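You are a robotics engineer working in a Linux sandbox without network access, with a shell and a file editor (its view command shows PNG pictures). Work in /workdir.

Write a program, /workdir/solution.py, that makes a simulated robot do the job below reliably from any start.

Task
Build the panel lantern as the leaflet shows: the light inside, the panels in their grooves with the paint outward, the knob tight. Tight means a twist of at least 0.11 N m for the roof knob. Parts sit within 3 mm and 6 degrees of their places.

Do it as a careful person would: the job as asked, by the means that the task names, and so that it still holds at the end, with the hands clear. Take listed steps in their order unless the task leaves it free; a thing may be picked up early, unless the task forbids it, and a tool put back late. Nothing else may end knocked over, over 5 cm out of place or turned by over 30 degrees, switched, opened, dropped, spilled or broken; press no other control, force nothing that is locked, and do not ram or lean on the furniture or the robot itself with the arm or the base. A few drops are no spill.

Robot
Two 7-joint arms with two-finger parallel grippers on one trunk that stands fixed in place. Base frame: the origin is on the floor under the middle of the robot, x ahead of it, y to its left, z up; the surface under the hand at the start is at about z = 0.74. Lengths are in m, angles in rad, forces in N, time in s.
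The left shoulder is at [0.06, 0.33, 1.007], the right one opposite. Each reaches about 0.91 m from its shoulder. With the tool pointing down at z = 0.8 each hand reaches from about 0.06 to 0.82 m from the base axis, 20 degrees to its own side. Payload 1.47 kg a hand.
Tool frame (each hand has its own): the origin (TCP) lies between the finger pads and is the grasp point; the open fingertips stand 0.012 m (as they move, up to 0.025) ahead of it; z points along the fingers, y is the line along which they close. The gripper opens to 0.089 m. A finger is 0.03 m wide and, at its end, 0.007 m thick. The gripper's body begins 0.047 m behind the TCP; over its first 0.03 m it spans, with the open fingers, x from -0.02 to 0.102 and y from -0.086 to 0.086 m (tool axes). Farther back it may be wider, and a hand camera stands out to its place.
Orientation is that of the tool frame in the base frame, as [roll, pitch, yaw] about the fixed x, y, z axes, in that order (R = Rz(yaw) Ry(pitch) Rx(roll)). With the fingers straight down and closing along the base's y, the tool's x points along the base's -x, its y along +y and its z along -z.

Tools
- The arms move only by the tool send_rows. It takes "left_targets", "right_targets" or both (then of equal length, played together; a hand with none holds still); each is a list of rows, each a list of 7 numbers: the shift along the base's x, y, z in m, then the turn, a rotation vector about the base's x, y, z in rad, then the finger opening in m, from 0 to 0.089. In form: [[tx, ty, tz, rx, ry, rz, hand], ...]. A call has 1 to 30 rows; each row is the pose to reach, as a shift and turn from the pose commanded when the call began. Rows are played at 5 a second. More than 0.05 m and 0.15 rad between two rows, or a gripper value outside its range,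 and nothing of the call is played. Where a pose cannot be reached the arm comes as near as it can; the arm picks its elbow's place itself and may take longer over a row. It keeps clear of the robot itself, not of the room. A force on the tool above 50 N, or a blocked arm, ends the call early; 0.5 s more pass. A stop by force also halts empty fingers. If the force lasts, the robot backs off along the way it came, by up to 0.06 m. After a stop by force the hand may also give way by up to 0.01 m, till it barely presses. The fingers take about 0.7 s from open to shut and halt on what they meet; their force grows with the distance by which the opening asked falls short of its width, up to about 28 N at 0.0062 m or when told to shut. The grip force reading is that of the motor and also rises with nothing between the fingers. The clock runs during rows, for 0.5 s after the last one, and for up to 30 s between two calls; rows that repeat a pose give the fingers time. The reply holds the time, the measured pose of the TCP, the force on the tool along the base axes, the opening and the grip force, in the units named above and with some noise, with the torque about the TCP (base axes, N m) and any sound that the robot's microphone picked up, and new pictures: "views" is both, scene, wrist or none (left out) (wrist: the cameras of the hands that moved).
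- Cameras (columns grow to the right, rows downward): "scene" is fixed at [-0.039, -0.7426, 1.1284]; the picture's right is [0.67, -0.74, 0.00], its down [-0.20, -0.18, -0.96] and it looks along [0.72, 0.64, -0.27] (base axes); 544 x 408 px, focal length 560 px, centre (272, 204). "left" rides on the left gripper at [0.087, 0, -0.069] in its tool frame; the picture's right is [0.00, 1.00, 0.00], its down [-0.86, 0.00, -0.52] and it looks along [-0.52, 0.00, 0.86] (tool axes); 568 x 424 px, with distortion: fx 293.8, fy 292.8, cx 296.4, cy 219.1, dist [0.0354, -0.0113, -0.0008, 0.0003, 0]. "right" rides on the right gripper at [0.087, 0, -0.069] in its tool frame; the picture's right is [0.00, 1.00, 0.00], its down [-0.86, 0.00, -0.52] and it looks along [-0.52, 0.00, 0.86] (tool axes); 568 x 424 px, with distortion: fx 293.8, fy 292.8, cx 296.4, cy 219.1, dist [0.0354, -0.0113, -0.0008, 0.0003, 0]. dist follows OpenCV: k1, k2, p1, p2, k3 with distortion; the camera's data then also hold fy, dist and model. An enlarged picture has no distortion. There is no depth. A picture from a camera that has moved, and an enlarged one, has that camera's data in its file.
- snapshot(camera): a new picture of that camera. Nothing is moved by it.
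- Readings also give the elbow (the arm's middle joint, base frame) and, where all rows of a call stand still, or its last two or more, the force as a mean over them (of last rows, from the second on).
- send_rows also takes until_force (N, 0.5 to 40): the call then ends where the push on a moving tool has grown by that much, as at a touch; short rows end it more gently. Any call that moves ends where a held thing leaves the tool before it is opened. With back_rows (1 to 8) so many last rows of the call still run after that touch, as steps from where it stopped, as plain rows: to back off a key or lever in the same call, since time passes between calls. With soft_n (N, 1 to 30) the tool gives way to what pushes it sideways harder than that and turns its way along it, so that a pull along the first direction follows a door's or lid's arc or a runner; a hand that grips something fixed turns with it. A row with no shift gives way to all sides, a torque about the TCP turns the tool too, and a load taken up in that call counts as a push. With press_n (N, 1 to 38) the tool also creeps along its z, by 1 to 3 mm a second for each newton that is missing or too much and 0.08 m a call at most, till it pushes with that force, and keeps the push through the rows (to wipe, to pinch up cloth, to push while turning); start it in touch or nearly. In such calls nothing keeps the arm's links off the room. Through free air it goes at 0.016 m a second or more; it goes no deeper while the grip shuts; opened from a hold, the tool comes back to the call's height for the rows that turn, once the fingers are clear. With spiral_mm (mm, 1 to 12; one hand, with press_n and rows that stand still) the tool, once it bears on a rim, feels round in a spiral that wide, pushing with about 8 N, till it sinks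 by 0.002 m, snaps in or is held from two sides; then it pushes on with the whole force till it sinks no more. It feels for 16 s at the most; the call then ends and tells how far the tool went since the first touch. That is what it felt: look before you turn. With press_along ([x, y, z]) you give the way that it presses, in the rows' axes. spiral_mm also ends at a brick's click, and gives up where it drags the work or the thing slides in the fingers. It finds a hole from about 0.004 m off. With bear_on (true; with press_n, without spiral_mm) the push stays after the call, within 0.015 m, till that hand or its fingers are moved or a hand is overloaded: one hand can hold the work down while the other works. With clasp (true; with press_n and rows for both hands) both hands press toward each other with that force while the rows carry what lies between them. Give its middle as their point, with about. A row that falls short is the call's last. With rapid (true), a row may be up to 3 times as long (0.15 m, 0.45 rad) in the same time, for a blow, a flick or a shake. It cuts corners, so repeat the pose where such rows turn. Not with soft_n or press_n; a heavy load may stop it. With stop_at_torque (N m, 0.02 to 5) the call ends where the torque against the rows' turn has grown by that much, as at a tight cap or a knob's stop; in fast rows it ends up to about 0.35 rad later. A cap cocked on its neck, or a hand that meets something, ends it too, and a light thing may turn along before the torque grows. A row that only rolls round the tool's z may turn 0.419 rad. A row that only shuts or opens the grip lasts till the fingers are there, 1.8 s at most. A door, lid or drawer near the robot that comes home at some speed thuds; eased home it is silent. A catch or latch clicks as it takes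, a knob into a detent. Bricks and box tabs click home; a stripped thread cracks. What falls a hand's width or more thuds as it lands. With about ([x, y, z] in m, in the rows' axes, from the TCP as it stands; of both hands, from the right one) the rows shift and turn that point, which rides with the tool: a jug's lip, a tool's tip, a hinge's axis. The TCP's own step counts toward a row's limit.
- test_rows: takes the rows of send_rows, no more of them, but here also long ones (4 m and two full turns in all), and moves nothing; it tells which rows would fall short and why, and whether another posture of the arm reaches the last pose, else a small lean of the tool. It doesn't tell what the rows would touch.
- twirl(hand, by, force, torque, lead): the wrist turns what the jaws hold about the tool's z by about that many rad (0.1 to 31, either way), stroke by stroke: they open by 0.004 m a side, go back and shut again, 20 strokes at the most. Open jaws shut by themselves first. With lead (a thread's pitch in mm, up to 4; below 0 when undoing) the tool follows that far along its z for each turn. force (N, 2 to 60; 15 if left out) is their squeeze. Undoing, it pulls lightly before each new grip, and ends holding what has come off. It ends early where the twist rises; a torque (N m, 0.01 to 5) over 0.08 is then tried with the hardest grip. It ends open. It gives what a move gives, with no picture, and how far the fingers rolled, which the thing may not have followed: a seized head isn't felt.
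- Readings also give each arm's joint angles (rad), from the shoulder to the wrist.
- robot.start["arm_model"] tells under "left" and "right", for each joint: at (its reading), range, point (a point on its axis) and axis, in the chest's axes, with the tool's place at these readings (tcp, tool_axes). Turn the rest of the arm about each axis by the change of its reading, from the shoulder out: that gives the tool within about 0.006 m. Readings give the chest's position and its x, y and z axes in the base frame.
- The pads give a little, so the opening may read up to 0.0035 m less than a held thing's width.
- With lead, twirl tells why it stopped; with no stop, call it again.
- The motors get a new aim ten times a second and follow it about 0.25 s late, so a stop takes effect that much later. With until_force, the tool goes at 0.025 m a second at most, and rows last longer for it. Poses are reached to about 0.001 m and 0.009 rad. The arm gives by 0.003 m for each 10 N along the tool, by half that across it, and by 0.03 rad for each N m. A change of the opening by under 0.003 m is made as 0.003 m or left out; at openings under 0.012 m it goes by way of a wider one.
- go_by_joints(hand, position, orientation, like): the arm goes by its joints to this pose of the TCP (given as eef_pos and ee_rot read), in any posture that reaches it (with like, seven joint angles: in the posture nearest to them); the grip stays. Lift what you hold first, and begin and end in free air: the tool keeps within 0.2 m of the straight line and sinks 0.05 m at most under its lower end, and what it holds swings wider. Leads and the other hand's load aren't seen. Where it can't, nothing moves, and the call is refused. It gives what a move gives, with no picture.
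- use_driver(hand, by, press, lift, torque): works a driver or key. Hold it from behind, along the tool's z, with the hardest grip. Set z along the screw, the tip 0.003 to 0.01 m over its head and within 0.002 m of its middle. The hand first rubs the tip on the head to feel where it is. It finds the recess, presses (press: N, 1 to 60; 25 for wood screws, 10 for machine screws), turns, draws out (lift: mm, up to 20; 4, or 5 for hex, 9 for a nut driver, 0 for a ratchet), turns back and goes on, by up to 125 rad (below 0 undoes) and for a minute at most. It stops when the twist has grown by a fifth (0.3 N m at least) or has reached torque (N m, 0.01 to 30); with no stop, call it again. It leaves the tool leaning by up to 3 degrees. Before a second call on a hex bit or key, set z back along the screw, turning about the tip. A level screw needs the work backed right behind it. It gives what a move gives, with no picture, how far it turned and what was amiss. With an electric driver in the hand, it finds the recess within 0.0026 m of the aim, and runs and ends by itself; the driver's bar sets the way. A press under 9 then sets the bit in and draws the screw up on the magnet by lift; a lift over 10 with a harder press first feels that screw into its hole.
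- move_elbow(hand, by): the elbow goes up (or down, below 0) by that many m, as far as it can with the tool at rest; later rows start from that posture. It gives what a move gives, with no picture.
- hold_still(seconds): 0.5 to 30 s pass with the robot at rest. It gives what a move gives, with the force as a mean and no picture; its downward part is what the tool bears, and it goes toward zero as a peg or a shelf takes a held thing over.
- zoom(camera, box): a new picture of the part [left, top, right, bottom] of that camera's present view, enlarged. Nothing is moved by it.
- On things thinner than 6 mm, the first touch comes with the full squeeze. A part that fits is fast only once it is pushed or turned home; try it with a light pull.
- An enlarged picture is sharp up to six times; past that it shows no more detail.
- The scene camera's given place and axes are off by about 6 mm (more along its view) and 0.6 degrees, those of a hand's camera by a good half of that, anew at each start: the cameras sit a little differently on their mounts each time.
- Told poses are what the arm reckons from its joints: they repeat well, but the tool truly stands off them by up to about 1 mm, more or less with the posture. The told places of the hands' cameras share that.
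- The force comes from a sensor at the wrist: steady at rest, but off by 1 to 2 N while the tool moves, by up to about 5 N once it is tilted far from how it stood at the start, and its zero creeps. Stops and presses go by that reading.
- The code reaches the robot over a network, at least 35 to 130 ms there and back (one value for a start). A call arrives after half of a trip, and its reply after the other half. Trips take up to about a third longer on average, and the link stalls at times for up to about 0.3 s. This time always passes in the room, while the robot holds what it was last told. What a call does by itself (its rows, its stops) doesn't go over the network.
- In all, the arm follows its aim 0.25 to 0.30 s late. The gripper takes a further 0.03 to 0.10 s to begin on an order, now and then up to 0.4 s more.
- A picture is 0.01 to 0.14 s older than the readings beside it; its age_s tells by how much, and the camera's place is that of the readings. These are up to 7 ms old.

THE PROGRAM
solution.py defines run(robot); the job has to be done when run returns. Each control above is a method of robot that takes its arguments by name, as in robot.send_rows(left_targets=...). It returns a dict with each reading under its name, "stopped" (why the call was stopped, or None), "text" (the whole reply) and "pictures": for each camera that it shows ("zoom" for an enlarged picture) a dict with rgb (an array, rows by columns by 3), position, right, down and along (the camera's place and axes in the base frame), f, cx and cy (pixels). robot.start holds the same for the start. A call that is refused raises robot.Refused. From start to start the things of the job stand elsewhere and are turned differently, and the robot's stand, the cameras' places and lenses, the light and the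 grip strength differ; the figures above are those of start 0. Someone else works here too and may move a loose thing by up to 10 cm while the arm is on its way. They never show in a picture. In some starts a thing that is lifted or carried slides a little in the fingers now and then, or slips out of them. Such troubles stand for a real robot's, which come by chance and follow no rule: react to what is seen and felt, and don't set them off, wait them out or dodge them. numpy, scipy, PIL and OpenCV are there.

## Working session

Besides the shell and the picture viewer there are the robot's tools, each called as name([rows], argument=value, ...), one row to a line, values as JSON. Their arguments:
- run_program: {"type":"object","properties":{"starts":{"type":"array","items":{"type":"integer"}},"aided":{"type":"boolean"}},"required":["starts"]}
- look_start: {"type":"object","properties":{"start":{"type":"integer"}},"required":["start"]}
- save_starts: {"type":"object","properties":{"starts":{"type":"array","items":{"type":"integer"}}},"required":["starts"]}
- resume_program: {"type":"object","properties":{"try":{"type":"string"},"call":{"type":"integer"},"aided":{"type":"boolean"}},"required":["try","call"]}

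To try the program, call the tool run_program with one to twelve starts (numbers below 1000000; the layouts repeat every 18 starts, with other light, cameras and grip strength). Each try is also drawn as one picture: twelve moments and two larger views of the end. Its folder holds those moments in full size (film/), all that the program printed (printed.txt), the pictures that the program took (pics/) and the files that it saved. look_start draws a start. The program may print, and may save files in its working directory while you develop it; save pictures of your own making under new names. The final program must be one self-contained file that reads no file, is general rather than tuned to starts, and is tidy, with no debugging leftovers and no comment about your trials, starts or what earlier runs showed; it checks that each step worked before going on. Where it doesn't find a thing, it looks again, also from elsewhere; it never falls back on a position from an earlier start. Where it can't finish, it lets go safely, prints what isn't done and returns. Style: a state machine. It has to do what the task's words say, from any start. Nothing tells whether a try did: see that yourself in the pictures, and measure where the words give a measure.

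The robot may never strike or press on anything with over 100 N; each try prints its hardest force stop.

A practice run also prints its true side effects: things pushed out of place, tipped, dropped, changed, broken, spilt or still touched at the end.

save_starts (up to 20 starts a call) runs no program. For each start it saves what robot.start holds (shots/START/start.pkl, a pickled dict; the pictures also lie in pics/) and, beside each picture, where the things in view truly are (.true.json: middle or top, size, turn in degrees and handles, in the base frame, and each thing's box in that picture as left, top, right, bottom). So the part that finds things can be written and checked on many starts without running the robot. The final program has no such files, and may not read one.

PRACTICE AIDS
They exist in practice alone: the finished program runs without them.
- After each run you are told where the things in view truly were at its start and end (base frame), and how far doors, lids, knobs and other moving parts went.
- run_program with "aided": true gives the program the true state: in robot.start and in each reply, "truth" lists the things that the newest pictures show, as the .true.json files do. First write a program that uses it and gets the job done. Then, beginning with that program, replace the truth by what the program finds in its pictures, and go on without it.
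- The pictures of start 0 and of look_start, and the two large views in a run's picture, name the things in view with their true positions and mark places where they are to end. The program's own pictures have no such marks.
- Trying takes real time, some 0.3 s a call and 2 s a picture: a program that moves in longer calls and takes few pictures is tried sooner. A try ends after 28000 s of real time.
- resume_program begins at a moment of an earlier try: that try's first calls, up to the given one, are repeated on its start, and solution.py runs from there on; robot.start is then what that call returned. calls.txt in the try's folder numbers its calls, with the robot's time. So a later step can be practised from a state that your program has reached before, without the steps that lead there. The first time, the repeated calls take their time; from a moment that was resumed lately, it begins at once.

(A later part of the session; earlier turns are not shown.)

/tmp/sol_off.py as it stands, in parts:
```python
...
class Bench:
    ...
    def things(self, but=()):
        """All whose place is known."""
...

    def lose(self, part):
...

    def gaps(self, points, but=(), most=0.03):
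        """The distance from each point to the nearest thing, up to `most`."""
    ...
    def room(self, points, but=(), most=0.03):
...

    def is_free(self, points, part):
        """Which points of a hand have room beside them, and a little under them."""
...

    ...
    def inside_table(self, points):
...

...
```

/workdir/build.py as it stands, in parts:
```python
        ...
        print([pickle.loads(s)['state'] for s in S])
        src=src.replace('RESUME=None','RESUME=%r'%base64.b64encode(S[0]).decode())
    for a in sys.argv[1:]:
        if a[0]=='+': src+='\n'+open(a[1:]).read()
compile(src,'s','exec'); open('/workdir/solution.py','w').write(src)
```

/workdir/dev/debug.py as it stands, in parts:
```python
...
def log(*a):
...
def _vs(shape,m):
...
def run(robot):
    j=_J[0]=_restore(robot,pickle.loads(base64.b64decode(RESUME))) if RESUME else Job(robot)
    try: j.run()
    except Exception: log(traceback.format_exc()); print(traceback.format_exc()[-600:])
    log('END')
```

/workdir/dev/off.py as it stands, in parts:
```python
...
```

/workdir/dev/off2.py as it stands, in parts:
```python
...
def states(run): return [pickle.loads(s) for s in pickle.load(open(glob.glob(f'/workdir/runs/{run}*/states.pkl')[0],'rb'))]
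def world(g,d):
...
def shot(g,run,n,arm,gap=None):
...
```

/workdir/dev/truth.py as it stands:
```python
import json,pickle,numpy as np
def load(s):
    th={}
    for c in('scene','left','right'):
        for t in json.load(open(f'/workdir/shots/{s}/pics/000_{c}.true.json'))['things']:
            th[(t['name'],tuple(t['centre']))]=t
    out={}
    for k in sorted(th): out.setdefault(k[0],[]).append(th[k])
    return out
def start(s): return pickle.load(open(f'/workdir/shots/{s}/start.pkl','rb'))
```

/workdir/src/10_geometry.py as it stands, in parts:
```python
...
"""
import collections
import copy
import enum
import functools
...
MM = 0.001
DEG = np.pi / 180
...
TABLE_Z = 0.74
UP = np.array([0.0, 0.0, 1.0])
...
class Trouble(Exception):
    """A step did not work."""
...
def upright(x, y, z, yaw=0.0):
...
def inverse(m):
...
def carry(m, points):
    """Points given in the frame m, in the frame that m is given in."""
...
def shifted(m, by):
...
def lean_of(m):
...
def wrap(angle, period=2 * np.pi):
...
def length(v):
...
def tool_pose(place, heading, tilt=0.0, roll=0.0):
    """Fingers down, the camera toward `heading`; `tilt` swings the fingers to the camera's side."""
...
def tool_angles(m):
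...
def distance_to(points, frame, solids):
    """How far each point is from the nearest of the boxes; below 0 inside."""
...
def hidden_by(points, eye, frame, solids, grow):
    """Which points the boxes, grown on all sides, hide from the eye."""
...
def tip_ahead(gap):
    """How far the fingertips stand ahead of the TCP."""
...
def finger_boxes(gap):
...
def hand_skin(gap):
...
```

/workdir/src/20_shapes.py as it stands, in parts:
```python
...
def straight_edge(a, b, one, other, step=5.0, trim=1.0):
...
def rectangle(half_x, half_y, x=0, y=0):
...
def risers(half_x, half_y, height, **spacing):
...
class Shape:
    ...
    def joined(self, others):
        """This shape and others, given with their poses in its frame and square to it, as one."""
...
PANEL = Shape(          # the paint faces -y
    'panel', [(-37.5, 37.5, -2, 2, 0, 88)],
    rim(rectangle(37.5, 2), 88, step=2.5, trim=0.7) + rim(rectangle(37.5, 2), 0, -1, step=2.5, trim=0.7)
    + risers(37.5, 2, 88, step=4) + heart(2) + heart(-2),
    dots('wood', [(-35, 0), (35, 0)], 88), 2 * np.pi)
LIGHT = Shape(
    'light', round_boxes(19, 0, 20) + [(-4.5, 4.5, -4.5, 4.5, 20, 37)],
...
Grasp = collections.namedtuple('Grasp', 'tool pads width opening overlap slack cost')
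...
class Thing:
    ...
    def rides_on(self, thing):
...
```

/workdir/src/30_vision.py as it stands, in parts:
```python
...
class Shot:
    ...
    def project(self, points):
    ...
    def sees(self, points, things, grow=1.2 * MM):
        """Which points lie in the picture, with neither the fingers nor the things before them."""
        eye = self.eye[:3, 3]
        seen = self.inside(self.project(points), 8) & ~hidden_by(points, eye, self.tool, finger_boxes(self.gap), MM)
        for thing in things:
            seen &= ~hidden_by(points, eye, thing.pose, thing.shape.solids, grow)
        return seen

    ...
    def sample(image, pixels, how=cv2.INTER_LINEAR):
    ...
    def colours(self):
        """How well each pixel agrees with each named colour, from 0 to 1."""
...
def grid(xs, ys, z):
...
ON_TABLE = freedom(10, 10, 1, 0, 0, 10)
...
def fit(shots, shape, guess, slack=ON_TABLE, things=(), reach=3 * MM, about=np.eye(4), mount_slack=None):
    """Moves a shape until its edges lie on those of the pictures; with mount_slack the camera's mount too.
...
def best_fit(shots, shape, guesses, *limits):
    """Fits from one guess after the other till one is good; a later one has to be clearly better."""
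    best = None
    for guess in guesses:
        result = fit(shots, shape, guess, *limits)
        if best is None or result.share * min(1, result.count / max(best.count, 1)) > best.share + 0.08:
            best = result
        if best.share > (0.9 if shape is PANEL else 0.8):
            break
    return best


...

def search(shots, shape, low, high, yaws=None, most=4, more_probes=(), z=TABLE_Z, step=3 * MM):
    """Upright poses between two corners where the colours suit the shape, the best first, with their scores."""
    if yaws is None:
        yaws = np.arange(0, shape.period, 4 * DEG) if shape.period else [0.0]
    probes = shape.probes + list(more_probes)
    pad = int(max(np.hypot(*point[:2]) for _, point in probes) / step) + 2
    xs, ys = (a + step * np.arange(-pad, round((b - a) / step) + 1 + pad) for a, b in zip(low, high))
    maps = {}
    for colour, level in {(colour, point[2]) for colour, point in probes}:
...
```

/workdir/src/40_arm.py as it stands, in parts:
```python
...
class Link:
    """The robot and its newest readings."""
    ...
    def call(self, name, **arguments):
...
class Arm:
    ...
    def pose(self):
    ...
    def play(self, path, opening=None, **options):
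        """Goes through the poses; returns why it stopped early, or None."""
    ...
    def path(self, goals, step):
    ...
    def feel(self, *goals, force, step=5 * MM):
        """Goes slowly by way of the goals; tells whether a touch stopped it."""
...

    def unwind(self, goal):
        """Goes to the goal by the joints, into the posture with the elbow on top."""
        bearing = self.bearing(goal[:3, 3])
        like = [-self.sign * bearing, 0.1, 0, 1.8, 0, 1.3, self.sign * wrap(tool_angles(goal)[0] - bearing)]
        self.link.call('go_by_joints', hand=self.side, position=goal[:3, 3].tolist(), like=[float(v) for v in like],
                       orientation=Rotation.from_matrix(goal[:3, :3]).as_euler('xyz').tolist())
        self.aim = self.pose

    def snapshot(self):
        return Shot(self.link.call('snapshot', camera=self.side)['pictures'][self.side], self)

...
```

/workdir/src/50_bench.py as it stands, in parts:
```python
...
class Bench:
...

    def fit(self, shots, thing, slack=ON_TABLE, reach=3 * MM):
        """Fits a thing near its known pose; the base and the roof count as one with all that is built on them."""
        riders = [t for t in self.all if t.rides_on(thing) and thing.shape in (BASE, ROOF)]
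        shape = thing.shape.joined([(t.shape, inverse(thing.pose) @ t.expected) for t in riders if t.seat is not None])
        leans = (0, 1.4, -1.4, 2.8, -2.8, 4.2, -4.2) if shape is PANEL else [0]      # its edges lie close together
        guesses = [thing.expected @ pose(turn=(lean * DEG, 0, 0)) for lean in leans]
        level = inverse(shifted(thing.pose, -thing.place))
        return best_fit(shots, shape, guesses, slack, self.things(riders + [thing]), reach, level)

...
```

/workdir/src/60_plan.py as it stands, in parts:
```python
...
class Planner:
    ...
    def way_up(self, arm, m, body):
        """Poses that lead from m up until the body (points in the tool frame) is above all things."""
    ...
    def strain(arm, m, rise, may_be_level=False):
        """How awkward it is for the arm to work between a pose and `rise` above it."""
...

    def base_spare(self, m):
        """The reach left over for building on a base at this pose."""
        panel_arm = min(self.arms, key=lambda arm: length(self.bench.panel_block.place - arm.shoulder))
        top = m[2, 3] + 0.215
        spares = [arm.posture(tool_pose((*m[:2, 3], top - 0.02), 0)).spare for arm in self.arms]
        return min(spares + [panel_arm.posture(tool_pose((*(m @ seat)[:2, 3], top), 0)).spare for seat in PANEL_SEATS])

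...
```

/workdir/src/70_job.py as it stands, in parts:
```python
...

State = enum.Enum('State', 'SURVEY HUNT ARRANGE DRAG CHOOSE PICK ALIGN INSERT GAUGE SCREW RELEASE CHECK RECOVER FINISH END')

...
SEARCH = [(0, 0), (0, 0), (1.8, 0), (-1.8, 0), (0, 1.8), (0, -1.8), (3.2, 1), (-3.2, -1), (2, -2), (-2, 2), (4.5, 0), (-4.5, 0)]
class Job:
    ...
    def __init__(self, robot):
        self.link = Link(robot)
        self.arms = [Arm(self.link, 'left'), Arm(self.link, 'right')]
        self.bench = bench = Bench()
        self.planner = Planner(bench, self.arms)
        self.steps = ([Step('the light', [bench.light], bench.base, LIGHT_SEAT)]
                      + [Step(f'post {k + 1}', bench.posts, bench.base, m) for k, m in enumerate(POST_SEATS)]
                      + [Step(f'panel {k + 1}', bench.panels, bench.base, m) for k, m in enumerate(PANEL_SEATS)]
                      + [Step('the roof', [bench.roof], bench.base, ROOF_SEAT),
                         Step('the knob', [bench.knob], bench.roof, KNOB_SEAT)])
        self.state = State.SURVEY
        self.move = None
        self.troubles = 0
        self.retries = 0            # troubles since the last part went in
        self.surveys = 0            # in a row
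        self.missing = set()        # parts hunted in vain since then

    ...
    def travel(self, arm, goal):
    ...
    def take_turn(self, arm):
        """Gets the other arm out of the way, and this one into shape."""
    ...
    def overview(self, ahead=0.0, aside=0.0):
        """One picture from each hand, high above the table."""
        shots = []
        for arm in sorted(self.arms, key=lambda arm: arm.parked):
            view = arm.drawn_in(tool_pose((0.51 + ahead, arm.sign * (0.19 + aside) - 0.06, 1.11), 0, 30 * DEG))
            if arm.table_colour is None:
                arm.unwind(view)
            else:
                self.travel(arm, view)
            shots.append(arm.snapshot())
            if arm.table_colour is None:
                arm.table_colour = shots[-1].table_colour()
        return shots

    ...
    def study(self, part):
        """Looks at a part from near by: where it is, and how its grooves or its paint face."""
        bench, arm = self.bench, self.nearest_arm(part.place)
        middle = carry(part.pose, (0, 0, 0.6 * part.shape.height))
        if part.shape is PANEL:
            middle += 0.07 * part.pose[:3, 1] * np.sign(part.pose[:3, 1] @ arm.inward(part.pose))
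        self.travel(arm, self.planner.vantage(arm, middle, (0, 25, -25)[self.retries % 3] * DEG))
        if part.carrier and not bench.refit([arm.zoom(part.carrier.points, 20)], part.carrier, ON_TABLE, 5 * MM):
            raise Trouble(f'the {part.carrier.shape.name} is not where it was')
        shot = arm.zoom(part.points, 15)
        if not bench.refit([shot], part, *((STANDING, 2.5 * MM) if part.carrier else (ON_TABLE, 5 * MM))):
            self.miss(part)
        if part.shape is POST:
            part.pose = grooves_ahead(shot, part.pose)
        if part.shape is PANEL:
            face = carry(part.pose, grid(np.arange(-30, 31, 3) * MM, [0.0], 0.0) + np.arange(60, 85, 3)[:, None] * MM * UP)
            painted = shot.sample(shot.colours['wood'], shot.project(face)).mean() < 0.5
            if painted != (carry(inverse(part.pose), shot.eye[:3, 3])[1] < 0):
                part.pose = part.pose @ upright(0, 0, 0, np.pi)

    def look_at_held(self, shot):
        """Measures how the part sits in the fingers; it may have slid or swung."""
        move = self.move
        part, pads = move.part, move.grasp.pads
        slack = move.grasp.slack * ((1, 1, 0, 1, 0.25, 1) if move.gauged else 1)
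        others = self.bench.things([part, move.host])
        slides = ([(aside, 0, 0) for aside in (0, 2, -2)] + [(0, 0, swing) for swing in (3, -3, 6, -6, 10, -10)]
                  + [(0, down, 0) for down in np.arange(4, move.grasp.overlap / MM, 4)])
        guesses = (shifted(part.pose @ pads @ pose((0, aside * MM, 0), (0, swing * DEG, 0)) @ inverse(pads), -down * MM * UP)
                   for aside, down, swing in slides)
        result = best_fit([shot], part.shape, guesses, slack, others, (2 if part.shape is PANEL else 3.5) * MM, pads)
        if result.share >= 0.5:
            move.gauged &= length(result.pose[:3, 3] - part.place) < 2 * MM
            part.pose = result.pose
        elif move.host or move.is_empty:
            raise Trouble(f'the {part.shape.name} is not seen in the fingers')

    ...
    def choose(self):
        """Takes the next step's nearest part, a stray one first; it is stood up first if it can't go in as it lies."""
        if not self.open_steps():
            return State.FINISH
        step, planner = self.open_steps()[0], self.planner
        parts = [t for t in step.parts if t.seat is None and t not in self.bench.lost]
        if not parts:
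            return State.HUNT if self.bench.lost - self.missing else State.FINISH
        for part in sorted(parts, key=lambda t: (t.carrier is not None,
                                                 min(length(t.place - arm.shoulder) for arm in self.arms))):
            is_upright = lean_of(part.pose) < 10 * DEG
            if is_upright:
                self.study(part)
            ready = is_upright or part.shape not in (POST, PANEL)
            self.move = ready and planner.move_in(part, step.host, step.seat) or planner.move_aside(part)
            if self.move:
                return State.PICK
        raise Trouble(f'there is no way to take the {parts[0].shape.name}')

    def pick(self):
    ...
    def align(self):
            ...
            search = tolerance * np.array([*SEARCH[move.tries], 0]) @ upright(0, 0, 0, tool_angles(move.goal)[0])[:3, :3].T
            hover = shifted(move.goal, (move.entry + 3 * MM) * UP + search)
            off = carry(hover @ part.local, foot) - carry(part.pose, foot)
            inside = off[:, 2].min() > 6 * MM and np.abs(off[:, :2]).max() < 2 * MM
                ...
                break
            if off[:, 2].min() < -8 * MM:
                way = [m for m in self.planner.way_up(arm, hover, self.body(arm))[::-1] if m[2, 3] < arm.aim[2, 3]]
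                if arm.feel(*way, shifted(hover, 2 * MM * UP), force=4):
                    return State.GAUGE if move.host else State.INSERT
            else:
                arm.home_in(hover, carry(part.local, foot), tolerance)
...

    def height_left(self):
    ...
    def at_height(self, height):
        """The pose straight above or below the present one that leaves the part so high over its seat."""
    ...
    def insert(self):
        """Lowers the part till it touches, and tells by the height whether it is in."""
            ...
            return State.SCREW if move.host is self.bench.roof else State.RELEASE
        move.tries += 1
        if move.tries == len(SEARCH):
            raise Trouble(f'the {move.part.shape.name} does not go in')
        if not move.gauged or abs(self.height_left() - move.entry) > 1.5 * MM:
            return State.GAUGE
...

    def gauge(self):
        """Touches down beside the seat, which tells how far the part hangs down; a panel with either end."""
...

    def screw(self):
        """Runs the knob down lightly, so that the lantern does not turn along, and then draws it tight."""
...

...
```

View /tmp/a.png

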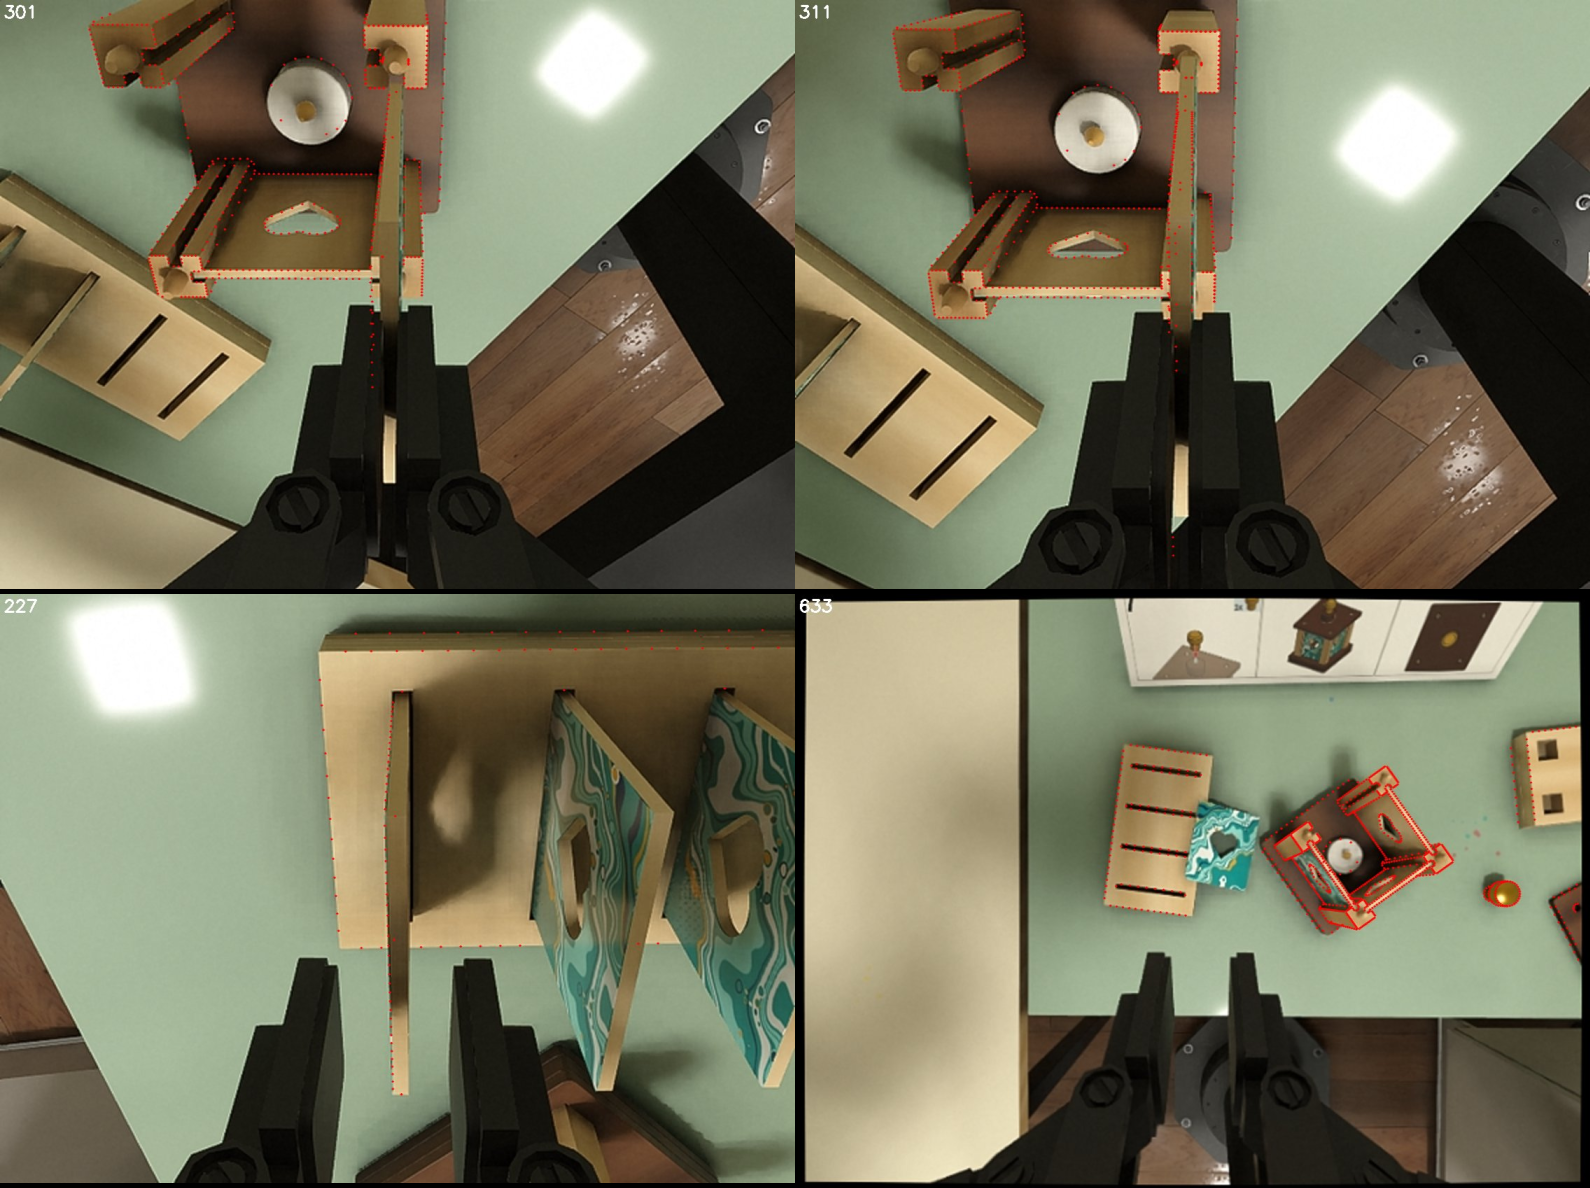

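```bash
cd /workdir && cat > dev/e10.py <<'E'
import sys; sys.path.insert(0,'dev'); from ed import *
# bare base unless walled
cut(B,"    def fit(self, shots, thing","        leans = (",'''    def fit(self, shots, thing, slack=ON_TABLE, reach=3 * MM):
        """Fits a thing near its known pose; once panels hide the base, it counts as one with all that is built on it."""
        is_walled = any(t.seat is not None for t in self.panels)
        riders = [t for t in self.all if t.rides_on(thing) and t.seat is not None and is_walled]
        shape = thing.shape.joined([(t.shape, inverse(thing.pose) @ t.expected) for t in riders])
''')
# end-on panel
sub(S,"LIGHT = Shape(",'''PANEL_END_ON = Shape(   # held by its faces it shows little more than its corners, so they count for more
    'panel', [(-37.5, 37.5, -2, 2, 0, 88)],
    risers(37.5, 2, 88, step=8) + [sample for x, z in rectangle(37.5, 44, 0, 44) for sample in straight_edge(
        (x, -2, z), (x, 2, z), (np.sign(x), 0, 0), (0, 0, np.sign(z - 44)), step=0.35)], period=2 * np.pi)
LIGHT = Shape(''')
sub(V,"self.tool, finger_boxes(self.gap), MM)","self.tool, fingers, 0 if 0.002 < self.gap < 0.01 else MM)")
sub(V,"        eye = self.eye[:3, 3]\n        seen =","        eye, fingers = self.eye[:3, 3], finger_boxes(self.gap)\n        seen =")
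sub(V,"if best.share > (0.9 if shape is PANEL else 0.8):","if best.share > (0.87 if shape in (PANEL, PANEL_END_ON) else 0.8):")
cut(J,"        slides = ([(aside","        if result.share >= 0.5:",'''        shape = PANEL_END_ON if part.shape is PANEL and move.grasp.width < 0.01 else part.shape
        slides = [(aside, 0, 0) for aside in (0, 2, -2)] + [(0, down, 0) for down in np.arange(2, move.grasp.overlap / MM, 2)]
        if shape is not PANEL_END_ON:
            slides += [(0, 0, swing) for swing in (4, -4, 8, -8, 14, -14, 22, -22)]
        guesses = (shifted(part.pose @ pads @ pose((0, aside * MM, 0), (0, swing * DEG, 0)) @ inverse(pads), -down * MM * UP)
                   for aside, down, swing in slides)
        result = best_fit([shot], shape, guesses, slack, others, (2 if part.shape is PANEL else 3.5) * MM, pads)
''')
# paint
sub(J,"middle += 0.07 * part.pose","middle += 0.1 * part.pose")
cut(J,"            face = carry(part.pose, grid(","\n    def look_at_held",'''            part.pose = paint_ahead(shot, part.pose, bench.things([part]))
''')
sub(V,"def search(shots,",'''def paint_ahead(shot, m, things):
    """A panel's pose, turned round if need be so that its paint is where the shot shows it."""
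    eye = carry(inverse(m), shot.eye[:3, 3])
    face = carry(m, [(x * side * MM, 2 * MM * np.sign(eye[1]), z * MM)
                     for x in range(20, 33, 2) for side in (1, -1) for z in range(24, 72, 2)])
    face = face[shot.sees(face, things)]
    bare = shot.sample(shot.colours['wood'], shot.project(face)[None]).mean() if len(face) > 40 else 0.5
    if abs(eye[1]) < 0.04 or 0.4 < bare < 0.7:
        raise Trouble('the paint of a panel is not seen')
    return m if (bare < 0.5) == (eye[1] < 0) else m @ upright(0, 0, 0, np.pi)


def search(shots,''')
# gauge
cut(J,"    def gauge(self):","    def screw(self):",'''    def count_try(self):
        self.move.tries += 1
        if self.move.tries == len(SEARCH):
            raise Trouble(f'the {self.move.part.shape.name} does not go in')

    def gauge(self):
        """Touches down beside the seat, which tells how far the part hangs down."""
        move, arm, part = self.move, self.move.arm, self.move.part
        above = self.at_height(max(self.height_left(), move.entry) + 8 * MM)
        beside = shifted(above, 7.5 * MM * above[:3, 1])
        arm.move(above, beside, step=0.015)
        if not arm.feel(self.at_height(move.entry - 12 * MM), force=3, step=2 * MM):
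            raise Trouble(f'the {part.shape.name} does not touch down where it should')
        part.pose = shifted(part.pose, (move.entry - self.height_left()) * UP)
        move.gauged = True
        arm.move(beside, shifted(above, 0.02 * UP), step=0.015)
        return State.ALIGN

''')
sub(J,"""        move.tries += 1
        if move.tries == len(SEARCH):
            raise Trouble(f'the {move.part.shape.name} does not go in')
        if not move.gauged""","""        self.count_try()
        if not move.gauged""")
sub(J,"""force=4):
                    return State.GAUGE if move.host else State.INSERT""","""force=4):
                    self.count_try()
                    return State.GAUGE if move.host else State.INSERT""")
# unwind refusal
cut(A,"    def unwind(self, goal):","    def snapshot(self):",'''    def unwind(self, goal):
        """Goes to the goal by the joints, into the posture with the elbow on top; stays if there is no such way."""
        bearing = self.bearing(goal[:3, 3])
        like = [-self.sign * bearing, 0.1, 0, 1.8, 0, 1.3, self.sign * wrap(tool_angles(goal)[0] - bearing)]
        with contextlib.suppress(Trouble):
            self.link.call('go_by_joints', hand=self.side, position=goal[:3, 3].tolist(), like=[float(v) for v in like],
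                           orientation=Rotation.from_matrix(goal[:3, :3]).as_euler('xyz').tolist())
        self.aim = self.pose

''')
sub(G,"import collections\n","import collections\nimport contextlib\n")
sub(J,"""                arm.unwind(view)
            else:
                self.travel(arm, view)
""","""                arm.unwind(view)
            self.travel(arm, view)
""")
# nudge
sub(P,"    def base_spare(self, m):",'''    def nudge(self, part):
        """An arm, a pose of its shut fingers on top of a part, and a level shift that drags the part into the open."""
        bench, points, options = self.bench, part.points[::2], []
        before = bench.gaps(points + 3 * MM * UP, [part])
        for angle, far in itertools.product(np.arange(16) * 22.5 * DEG, (0.03, 0.06, 0.09, 0.13)):
            way = far * np.array([np.cos(angle), np.sin(angle), 0])
            flat = (points + way) * (1, 1, 0) + (TABLE_Z + 0.01) * UP
            rub = max((np.minimum(before, 0.002) - bench.gaps(points + 3 * MM * UP + share * way, [part])).max()
                      for share in np.arange(0.01, far + MM, 0.01) / far)
            if bench.inside_table(flat[::5]) > 0.005 and rub < 4 * MM:
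                remote = min(length((part.middle + way - arm.shoulder)[:2]) for arm in self.arms)
                options.append((far - 8 * bench.room(flat, [part], 0.035) + 50 * rub + 3 * max(0, remote - 0.62), way))
        top = points[hidden_by(points - MM * UP, part.middle + UP, part.pose, part.shape.solids, 0)]
        fingers, spots = hand_skin(0.0), []
        for inward in (0.5, 0.0, -0.5):         # from its low end to its high end
            low = part.points[part.points[:, 2] < part.points[:, 2].min() + 2 * MM].mean(0)
            spots.append(part.middle + inward * (low - part.middle))
        for (_, way), spot in itertools.product(sorted(options, key=lambda option: option[0])[:6], spots):
            for arm, tilt, turn in itertools.product(sorted(self.arms, key=lambda arm: length(spot - arm.shoulder)),
                                                     (0, 25 * DEG), np.array([0, 45, -45, 90]) * DEG):
                m = tool_pose(spot + 0.1 * UP, arm.bearing(spot) + turn, tilt)
                m = shifted(m, -tip_ahead(0) * m[:3, 2] * (1, 1, 0))
                while distance_to(carry(m, fingers), part.pose, part.shape.solids).min() > MM and m[2, 3] > TABLE_Z:
                    m = shifted(m, -2 * MM * UP)
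                tools = [shifted(m, share * way) for share in np.linspace(0, 1, 6)] + self.way_up(arm, m, fingers)
                if (all(self.strain(arm, tool, 0.02) < np.inf for tool in tools[:6])
                        and all(bench.is_free(carry(tool, fingers), part).all() for tool in tools)):
                    return arm, m, way
        raise Trouble(f'there is no way to take the {part.shape.name}')

    def base_spare(self, m):''')
sub(P,"""        top = points[hidden_by(points - MM * UP, part.middle + UP, part.pose, part.shape.solids, 0)]
        fingers, spots = hand_skin(0.0), []
        for inward in (0.5, 0.0, -0.5):         # from its low end to its high end
            low = part.points[part.points[:, 2] < part.points[:, 2].min() + 2 * MM].mean(0)
            spots.append(part.middle + inward * (low - part.middle))
""","""        fingers, low = hand_skin(0.0), part.points[part.points[:, 2] < part.points[:, 2].min() + 2 * MM].mean(0)
        spots = [part.middle + share * (low - part.middle) for share in (0.6, 0.0, -0.5)]
""")
sub(J,"CHOOSE PICK ALIGN","CHOOSE NUDGE PICK ALIGN")
sub(J,"""        raise Trouble(f'there is no way to take the {parts[0].shape.name}')
""","""        self.stuck = parts[0]
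        return State.NUDGE

    def nudge(self):
        \"\"\"Drags a part that can't be taken where it lies into the open, under the tips of the shut fingers.\"\"\"
        part = self.stuck
        arm, on_top, way = self.planner.nudge(part)
        self.take_turn(arm).opening = 0.0
        self.travel(arm, shifted(on_top, 0.015 * UP))
        self.bench.lose(part)
        if not arm.feel(shifted(on_top, -0.012 * UP), force=3, step=2 * MM):
            raise Trouble(f'the {part.shape.name} is not felt where it was seen')
        arm.play(arm.path([shifted(arm.aim, way)], 3 * MM), press_n=4, press_along=[0, 0, -1])
        arm.move(shifted(arm.aim, 0.02 * UP))
        part.pose = shifted(part.pose, way)
        self.retries += 1
        return State.SURVEY if self.retries < self.MOST_RETRIES else State.FINISH
""")
sub(J,"        self.move = None\n        self.troubles = 0","        self.move = None\n        self.stuck = None           # a part that can't be taken where it lies\n        self.troubles = 0")
sub(D,"    log('END')","    import time; log('END real %.0f cpu %.0f'%(time.time()-_T0,time.process_time()))")
sub(D,"RESUME=None\n","RESUME=None\nimport time; _T0=time.time()\n_pa=paint_ahead\ndef paint_ahead(shot,m,things):\n    s=shot.sample\n    def smp(im,px,*a):\n        r=s(im,px,*a); log('    PAINT bare %.2f n %d eye %.3f'%(r.mean(),r.size,carry(inverse(m),shot.eye[:3,3])[1])); return r\n    shot.sample=smp\n    try: r=_pa(shot,m,things); log('    PAINT',_vs(PANEL,r)); return r\n    finally: del shot.sample\n")
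E
python3 dev/e10.py && python3 build.py dev && cd dev && cat > t7.py <<'E'
from off2 import *
g=load(); globals().update({k:v for k,v in g.items() if k[0]!='_'})
# held panel fits
for run,calls in (('026_start5',(301,561,563,599,601,609)),('026_start4',(695,697,721,723,755,757))):
  S=states(run)
  for n in calls:
    d=[x for x in S if x['call']<n and x['state']=='ALIGN'][-1]; b,arms=world(g,d); m=d['move']; arm=(b.all+arms)[m['arm']]; part=b.all[m['part']]
    try: sh=shot(g,run,n,arm,0.0041)
    except ValueError: continue
    gr=Grasp(*m['grasp']); o=''
    for down in (0,2,4,8,12,16,20,22,24):
        r=fit([sh],PANEL_END_ON,shifted(part.pose,-down*MM*UP),gr.slack,b.things([part,b.base]),2*MM,gr.pads); o+=' %d:%.2f/%d'%(down,r.share,r.count)
    print(run,n,o)
d=states('026_start5')[-2]; b,arms=world(g,d)
class R: pass
import truth
r=R(); r.start=truth.start(5); link=Link(r); A=[Arm(link,'left'),Arm(link,'right')]; P=Planner(b,A)
part=[p for p in b.panels if p.seat is None][0]; print(part.middle,np.degrees(lean_of(part.pose)),part.pose[2,:3])
t=time.time(); a,m,way=P.nudge(part); print(a.side,m[:3,3],np.degrees(tool_angles(m)),way,time.time()-t)
E
python3 t7.py
```

```text
026_start5 301  0:0.69/29 2:0.48/29 4:0.59/29 8:0.48/29 12:0.55/29 16:0.59/29 20:0.83/23 22:0.87/23 24:0.86/22
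026_start5 561  0:0.90/29 2:0.97/29 4:0.66/29 8:0.52/29 12:0.52/29 16:0.48/29 20:0.48/23 22:0.34/29 24:0.36/22
026_start5 563  0:1.00/22 2:1.00/22 4:1.00/22 8:0.65/20 12:0.70/20 16:0.70/20 20:0.63/19 22:0.50/20 24:0.37/19
026_start5 599  0:0.97/29 2:0.93/29 4:0.76/29 8:0.59/29 12:0.83/29 16:0.72/29 20:0.38/29 22:0.31/29 24:0.35/23
026_start5 601  0:1.00/22 2:0.96/23 4:0.73/22 8:0.62/21 12:0.71/21 16:0.65/20 20:0.62/21 22:0.45/20 24:0.37/19
026_start5 609  0:1.00/22 2:1.00/22 4:0.95/22 8:0.62/21 12:0.70/20 16:0.70/20 20:0.55/20 22:0.37/19 24:0.37/19
026_start4 697  0:0.93/29 2:0.90/29 4:0.72/29 8:0.76/29 12:0.69/29 16:0.62/29 20:0.72/29 22:0.72/29 24:0.62/29
026_start4 757  0:0.79/29 2:1.00/29 4:0.79/29 8:0.72/29 12:0.76/29 16:0.52/29 20:0.48/29 22:0.48/29 24:0.65/23
[0.6061711  0.11253891 0.755255  ] 91.69565074631164 [-0.34104393 -0.93958153 -0.02959037]
left [0.60523247 0.1005754  0.78424097] [-68.55211805  25.           0.        ] [-1.30000000e-01  1.59204084e-17  0.00000000e+00] 0.3945484161376953
```

```bash
cd /workdir; ls; wc -l src/*; ls runs | tail -20; cat build.py
```

```text
build.py
dev
lg.py
mont.py
pics
runs
shots
solution.py
src
start0
tr.py
   188 src/10_geometry.py
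   247 src/20_shapes.py
   274 src/30_vision.py
    96 src/35_stereo.py
   201 src/40_arm.py
   132 src/50_bench.py
   231 src/60_plan.py
   572 src/70_job.py
  1941 total
021_start2
021_start4
021_start5
021_start6
021_start7
021_start8
022_start1
022_start2
022_start3
022_start6
022_start8
022_start9
023_start0
023_start12
023_start4
023_start5
024_start0
025_start0
026_start4
026_start5
"""build.py final | dev [RUN CALL [STATE]] [+extra.py]"""
import sys,glob,pickle,base64
src=''.join(open(f).read() for f in sorted(glob.glob('/workdir/src/*.py')))
args=[a for a in sys.argv[1:] if a[0]!='+']
if args[0]=='dev':
    src+=open('/workdir/dev/debug.py').read()
    if len(args)>1:
        S=[s for s in pickle.load(open(f'/workdir/runs/{args[1]}/states.pkl','rb')) if pickle.loads(s)['call']==int(args[2]) and (len(args)<4 or pickle.loads(s)['state']==args[3])]
        print([pickle.loads(s)['state'] for s in S])
        src=src.replace('RESUME=None','RESUME=%r'%base64.b64encode(S[0]).decode())
    for a in sys.argv[1:]:
        if a[0]=='+': src+='\n'+open(a[1:]).read()
compile(src,'s','exec'); open('/workdir/solution.py','w').write(src)
```

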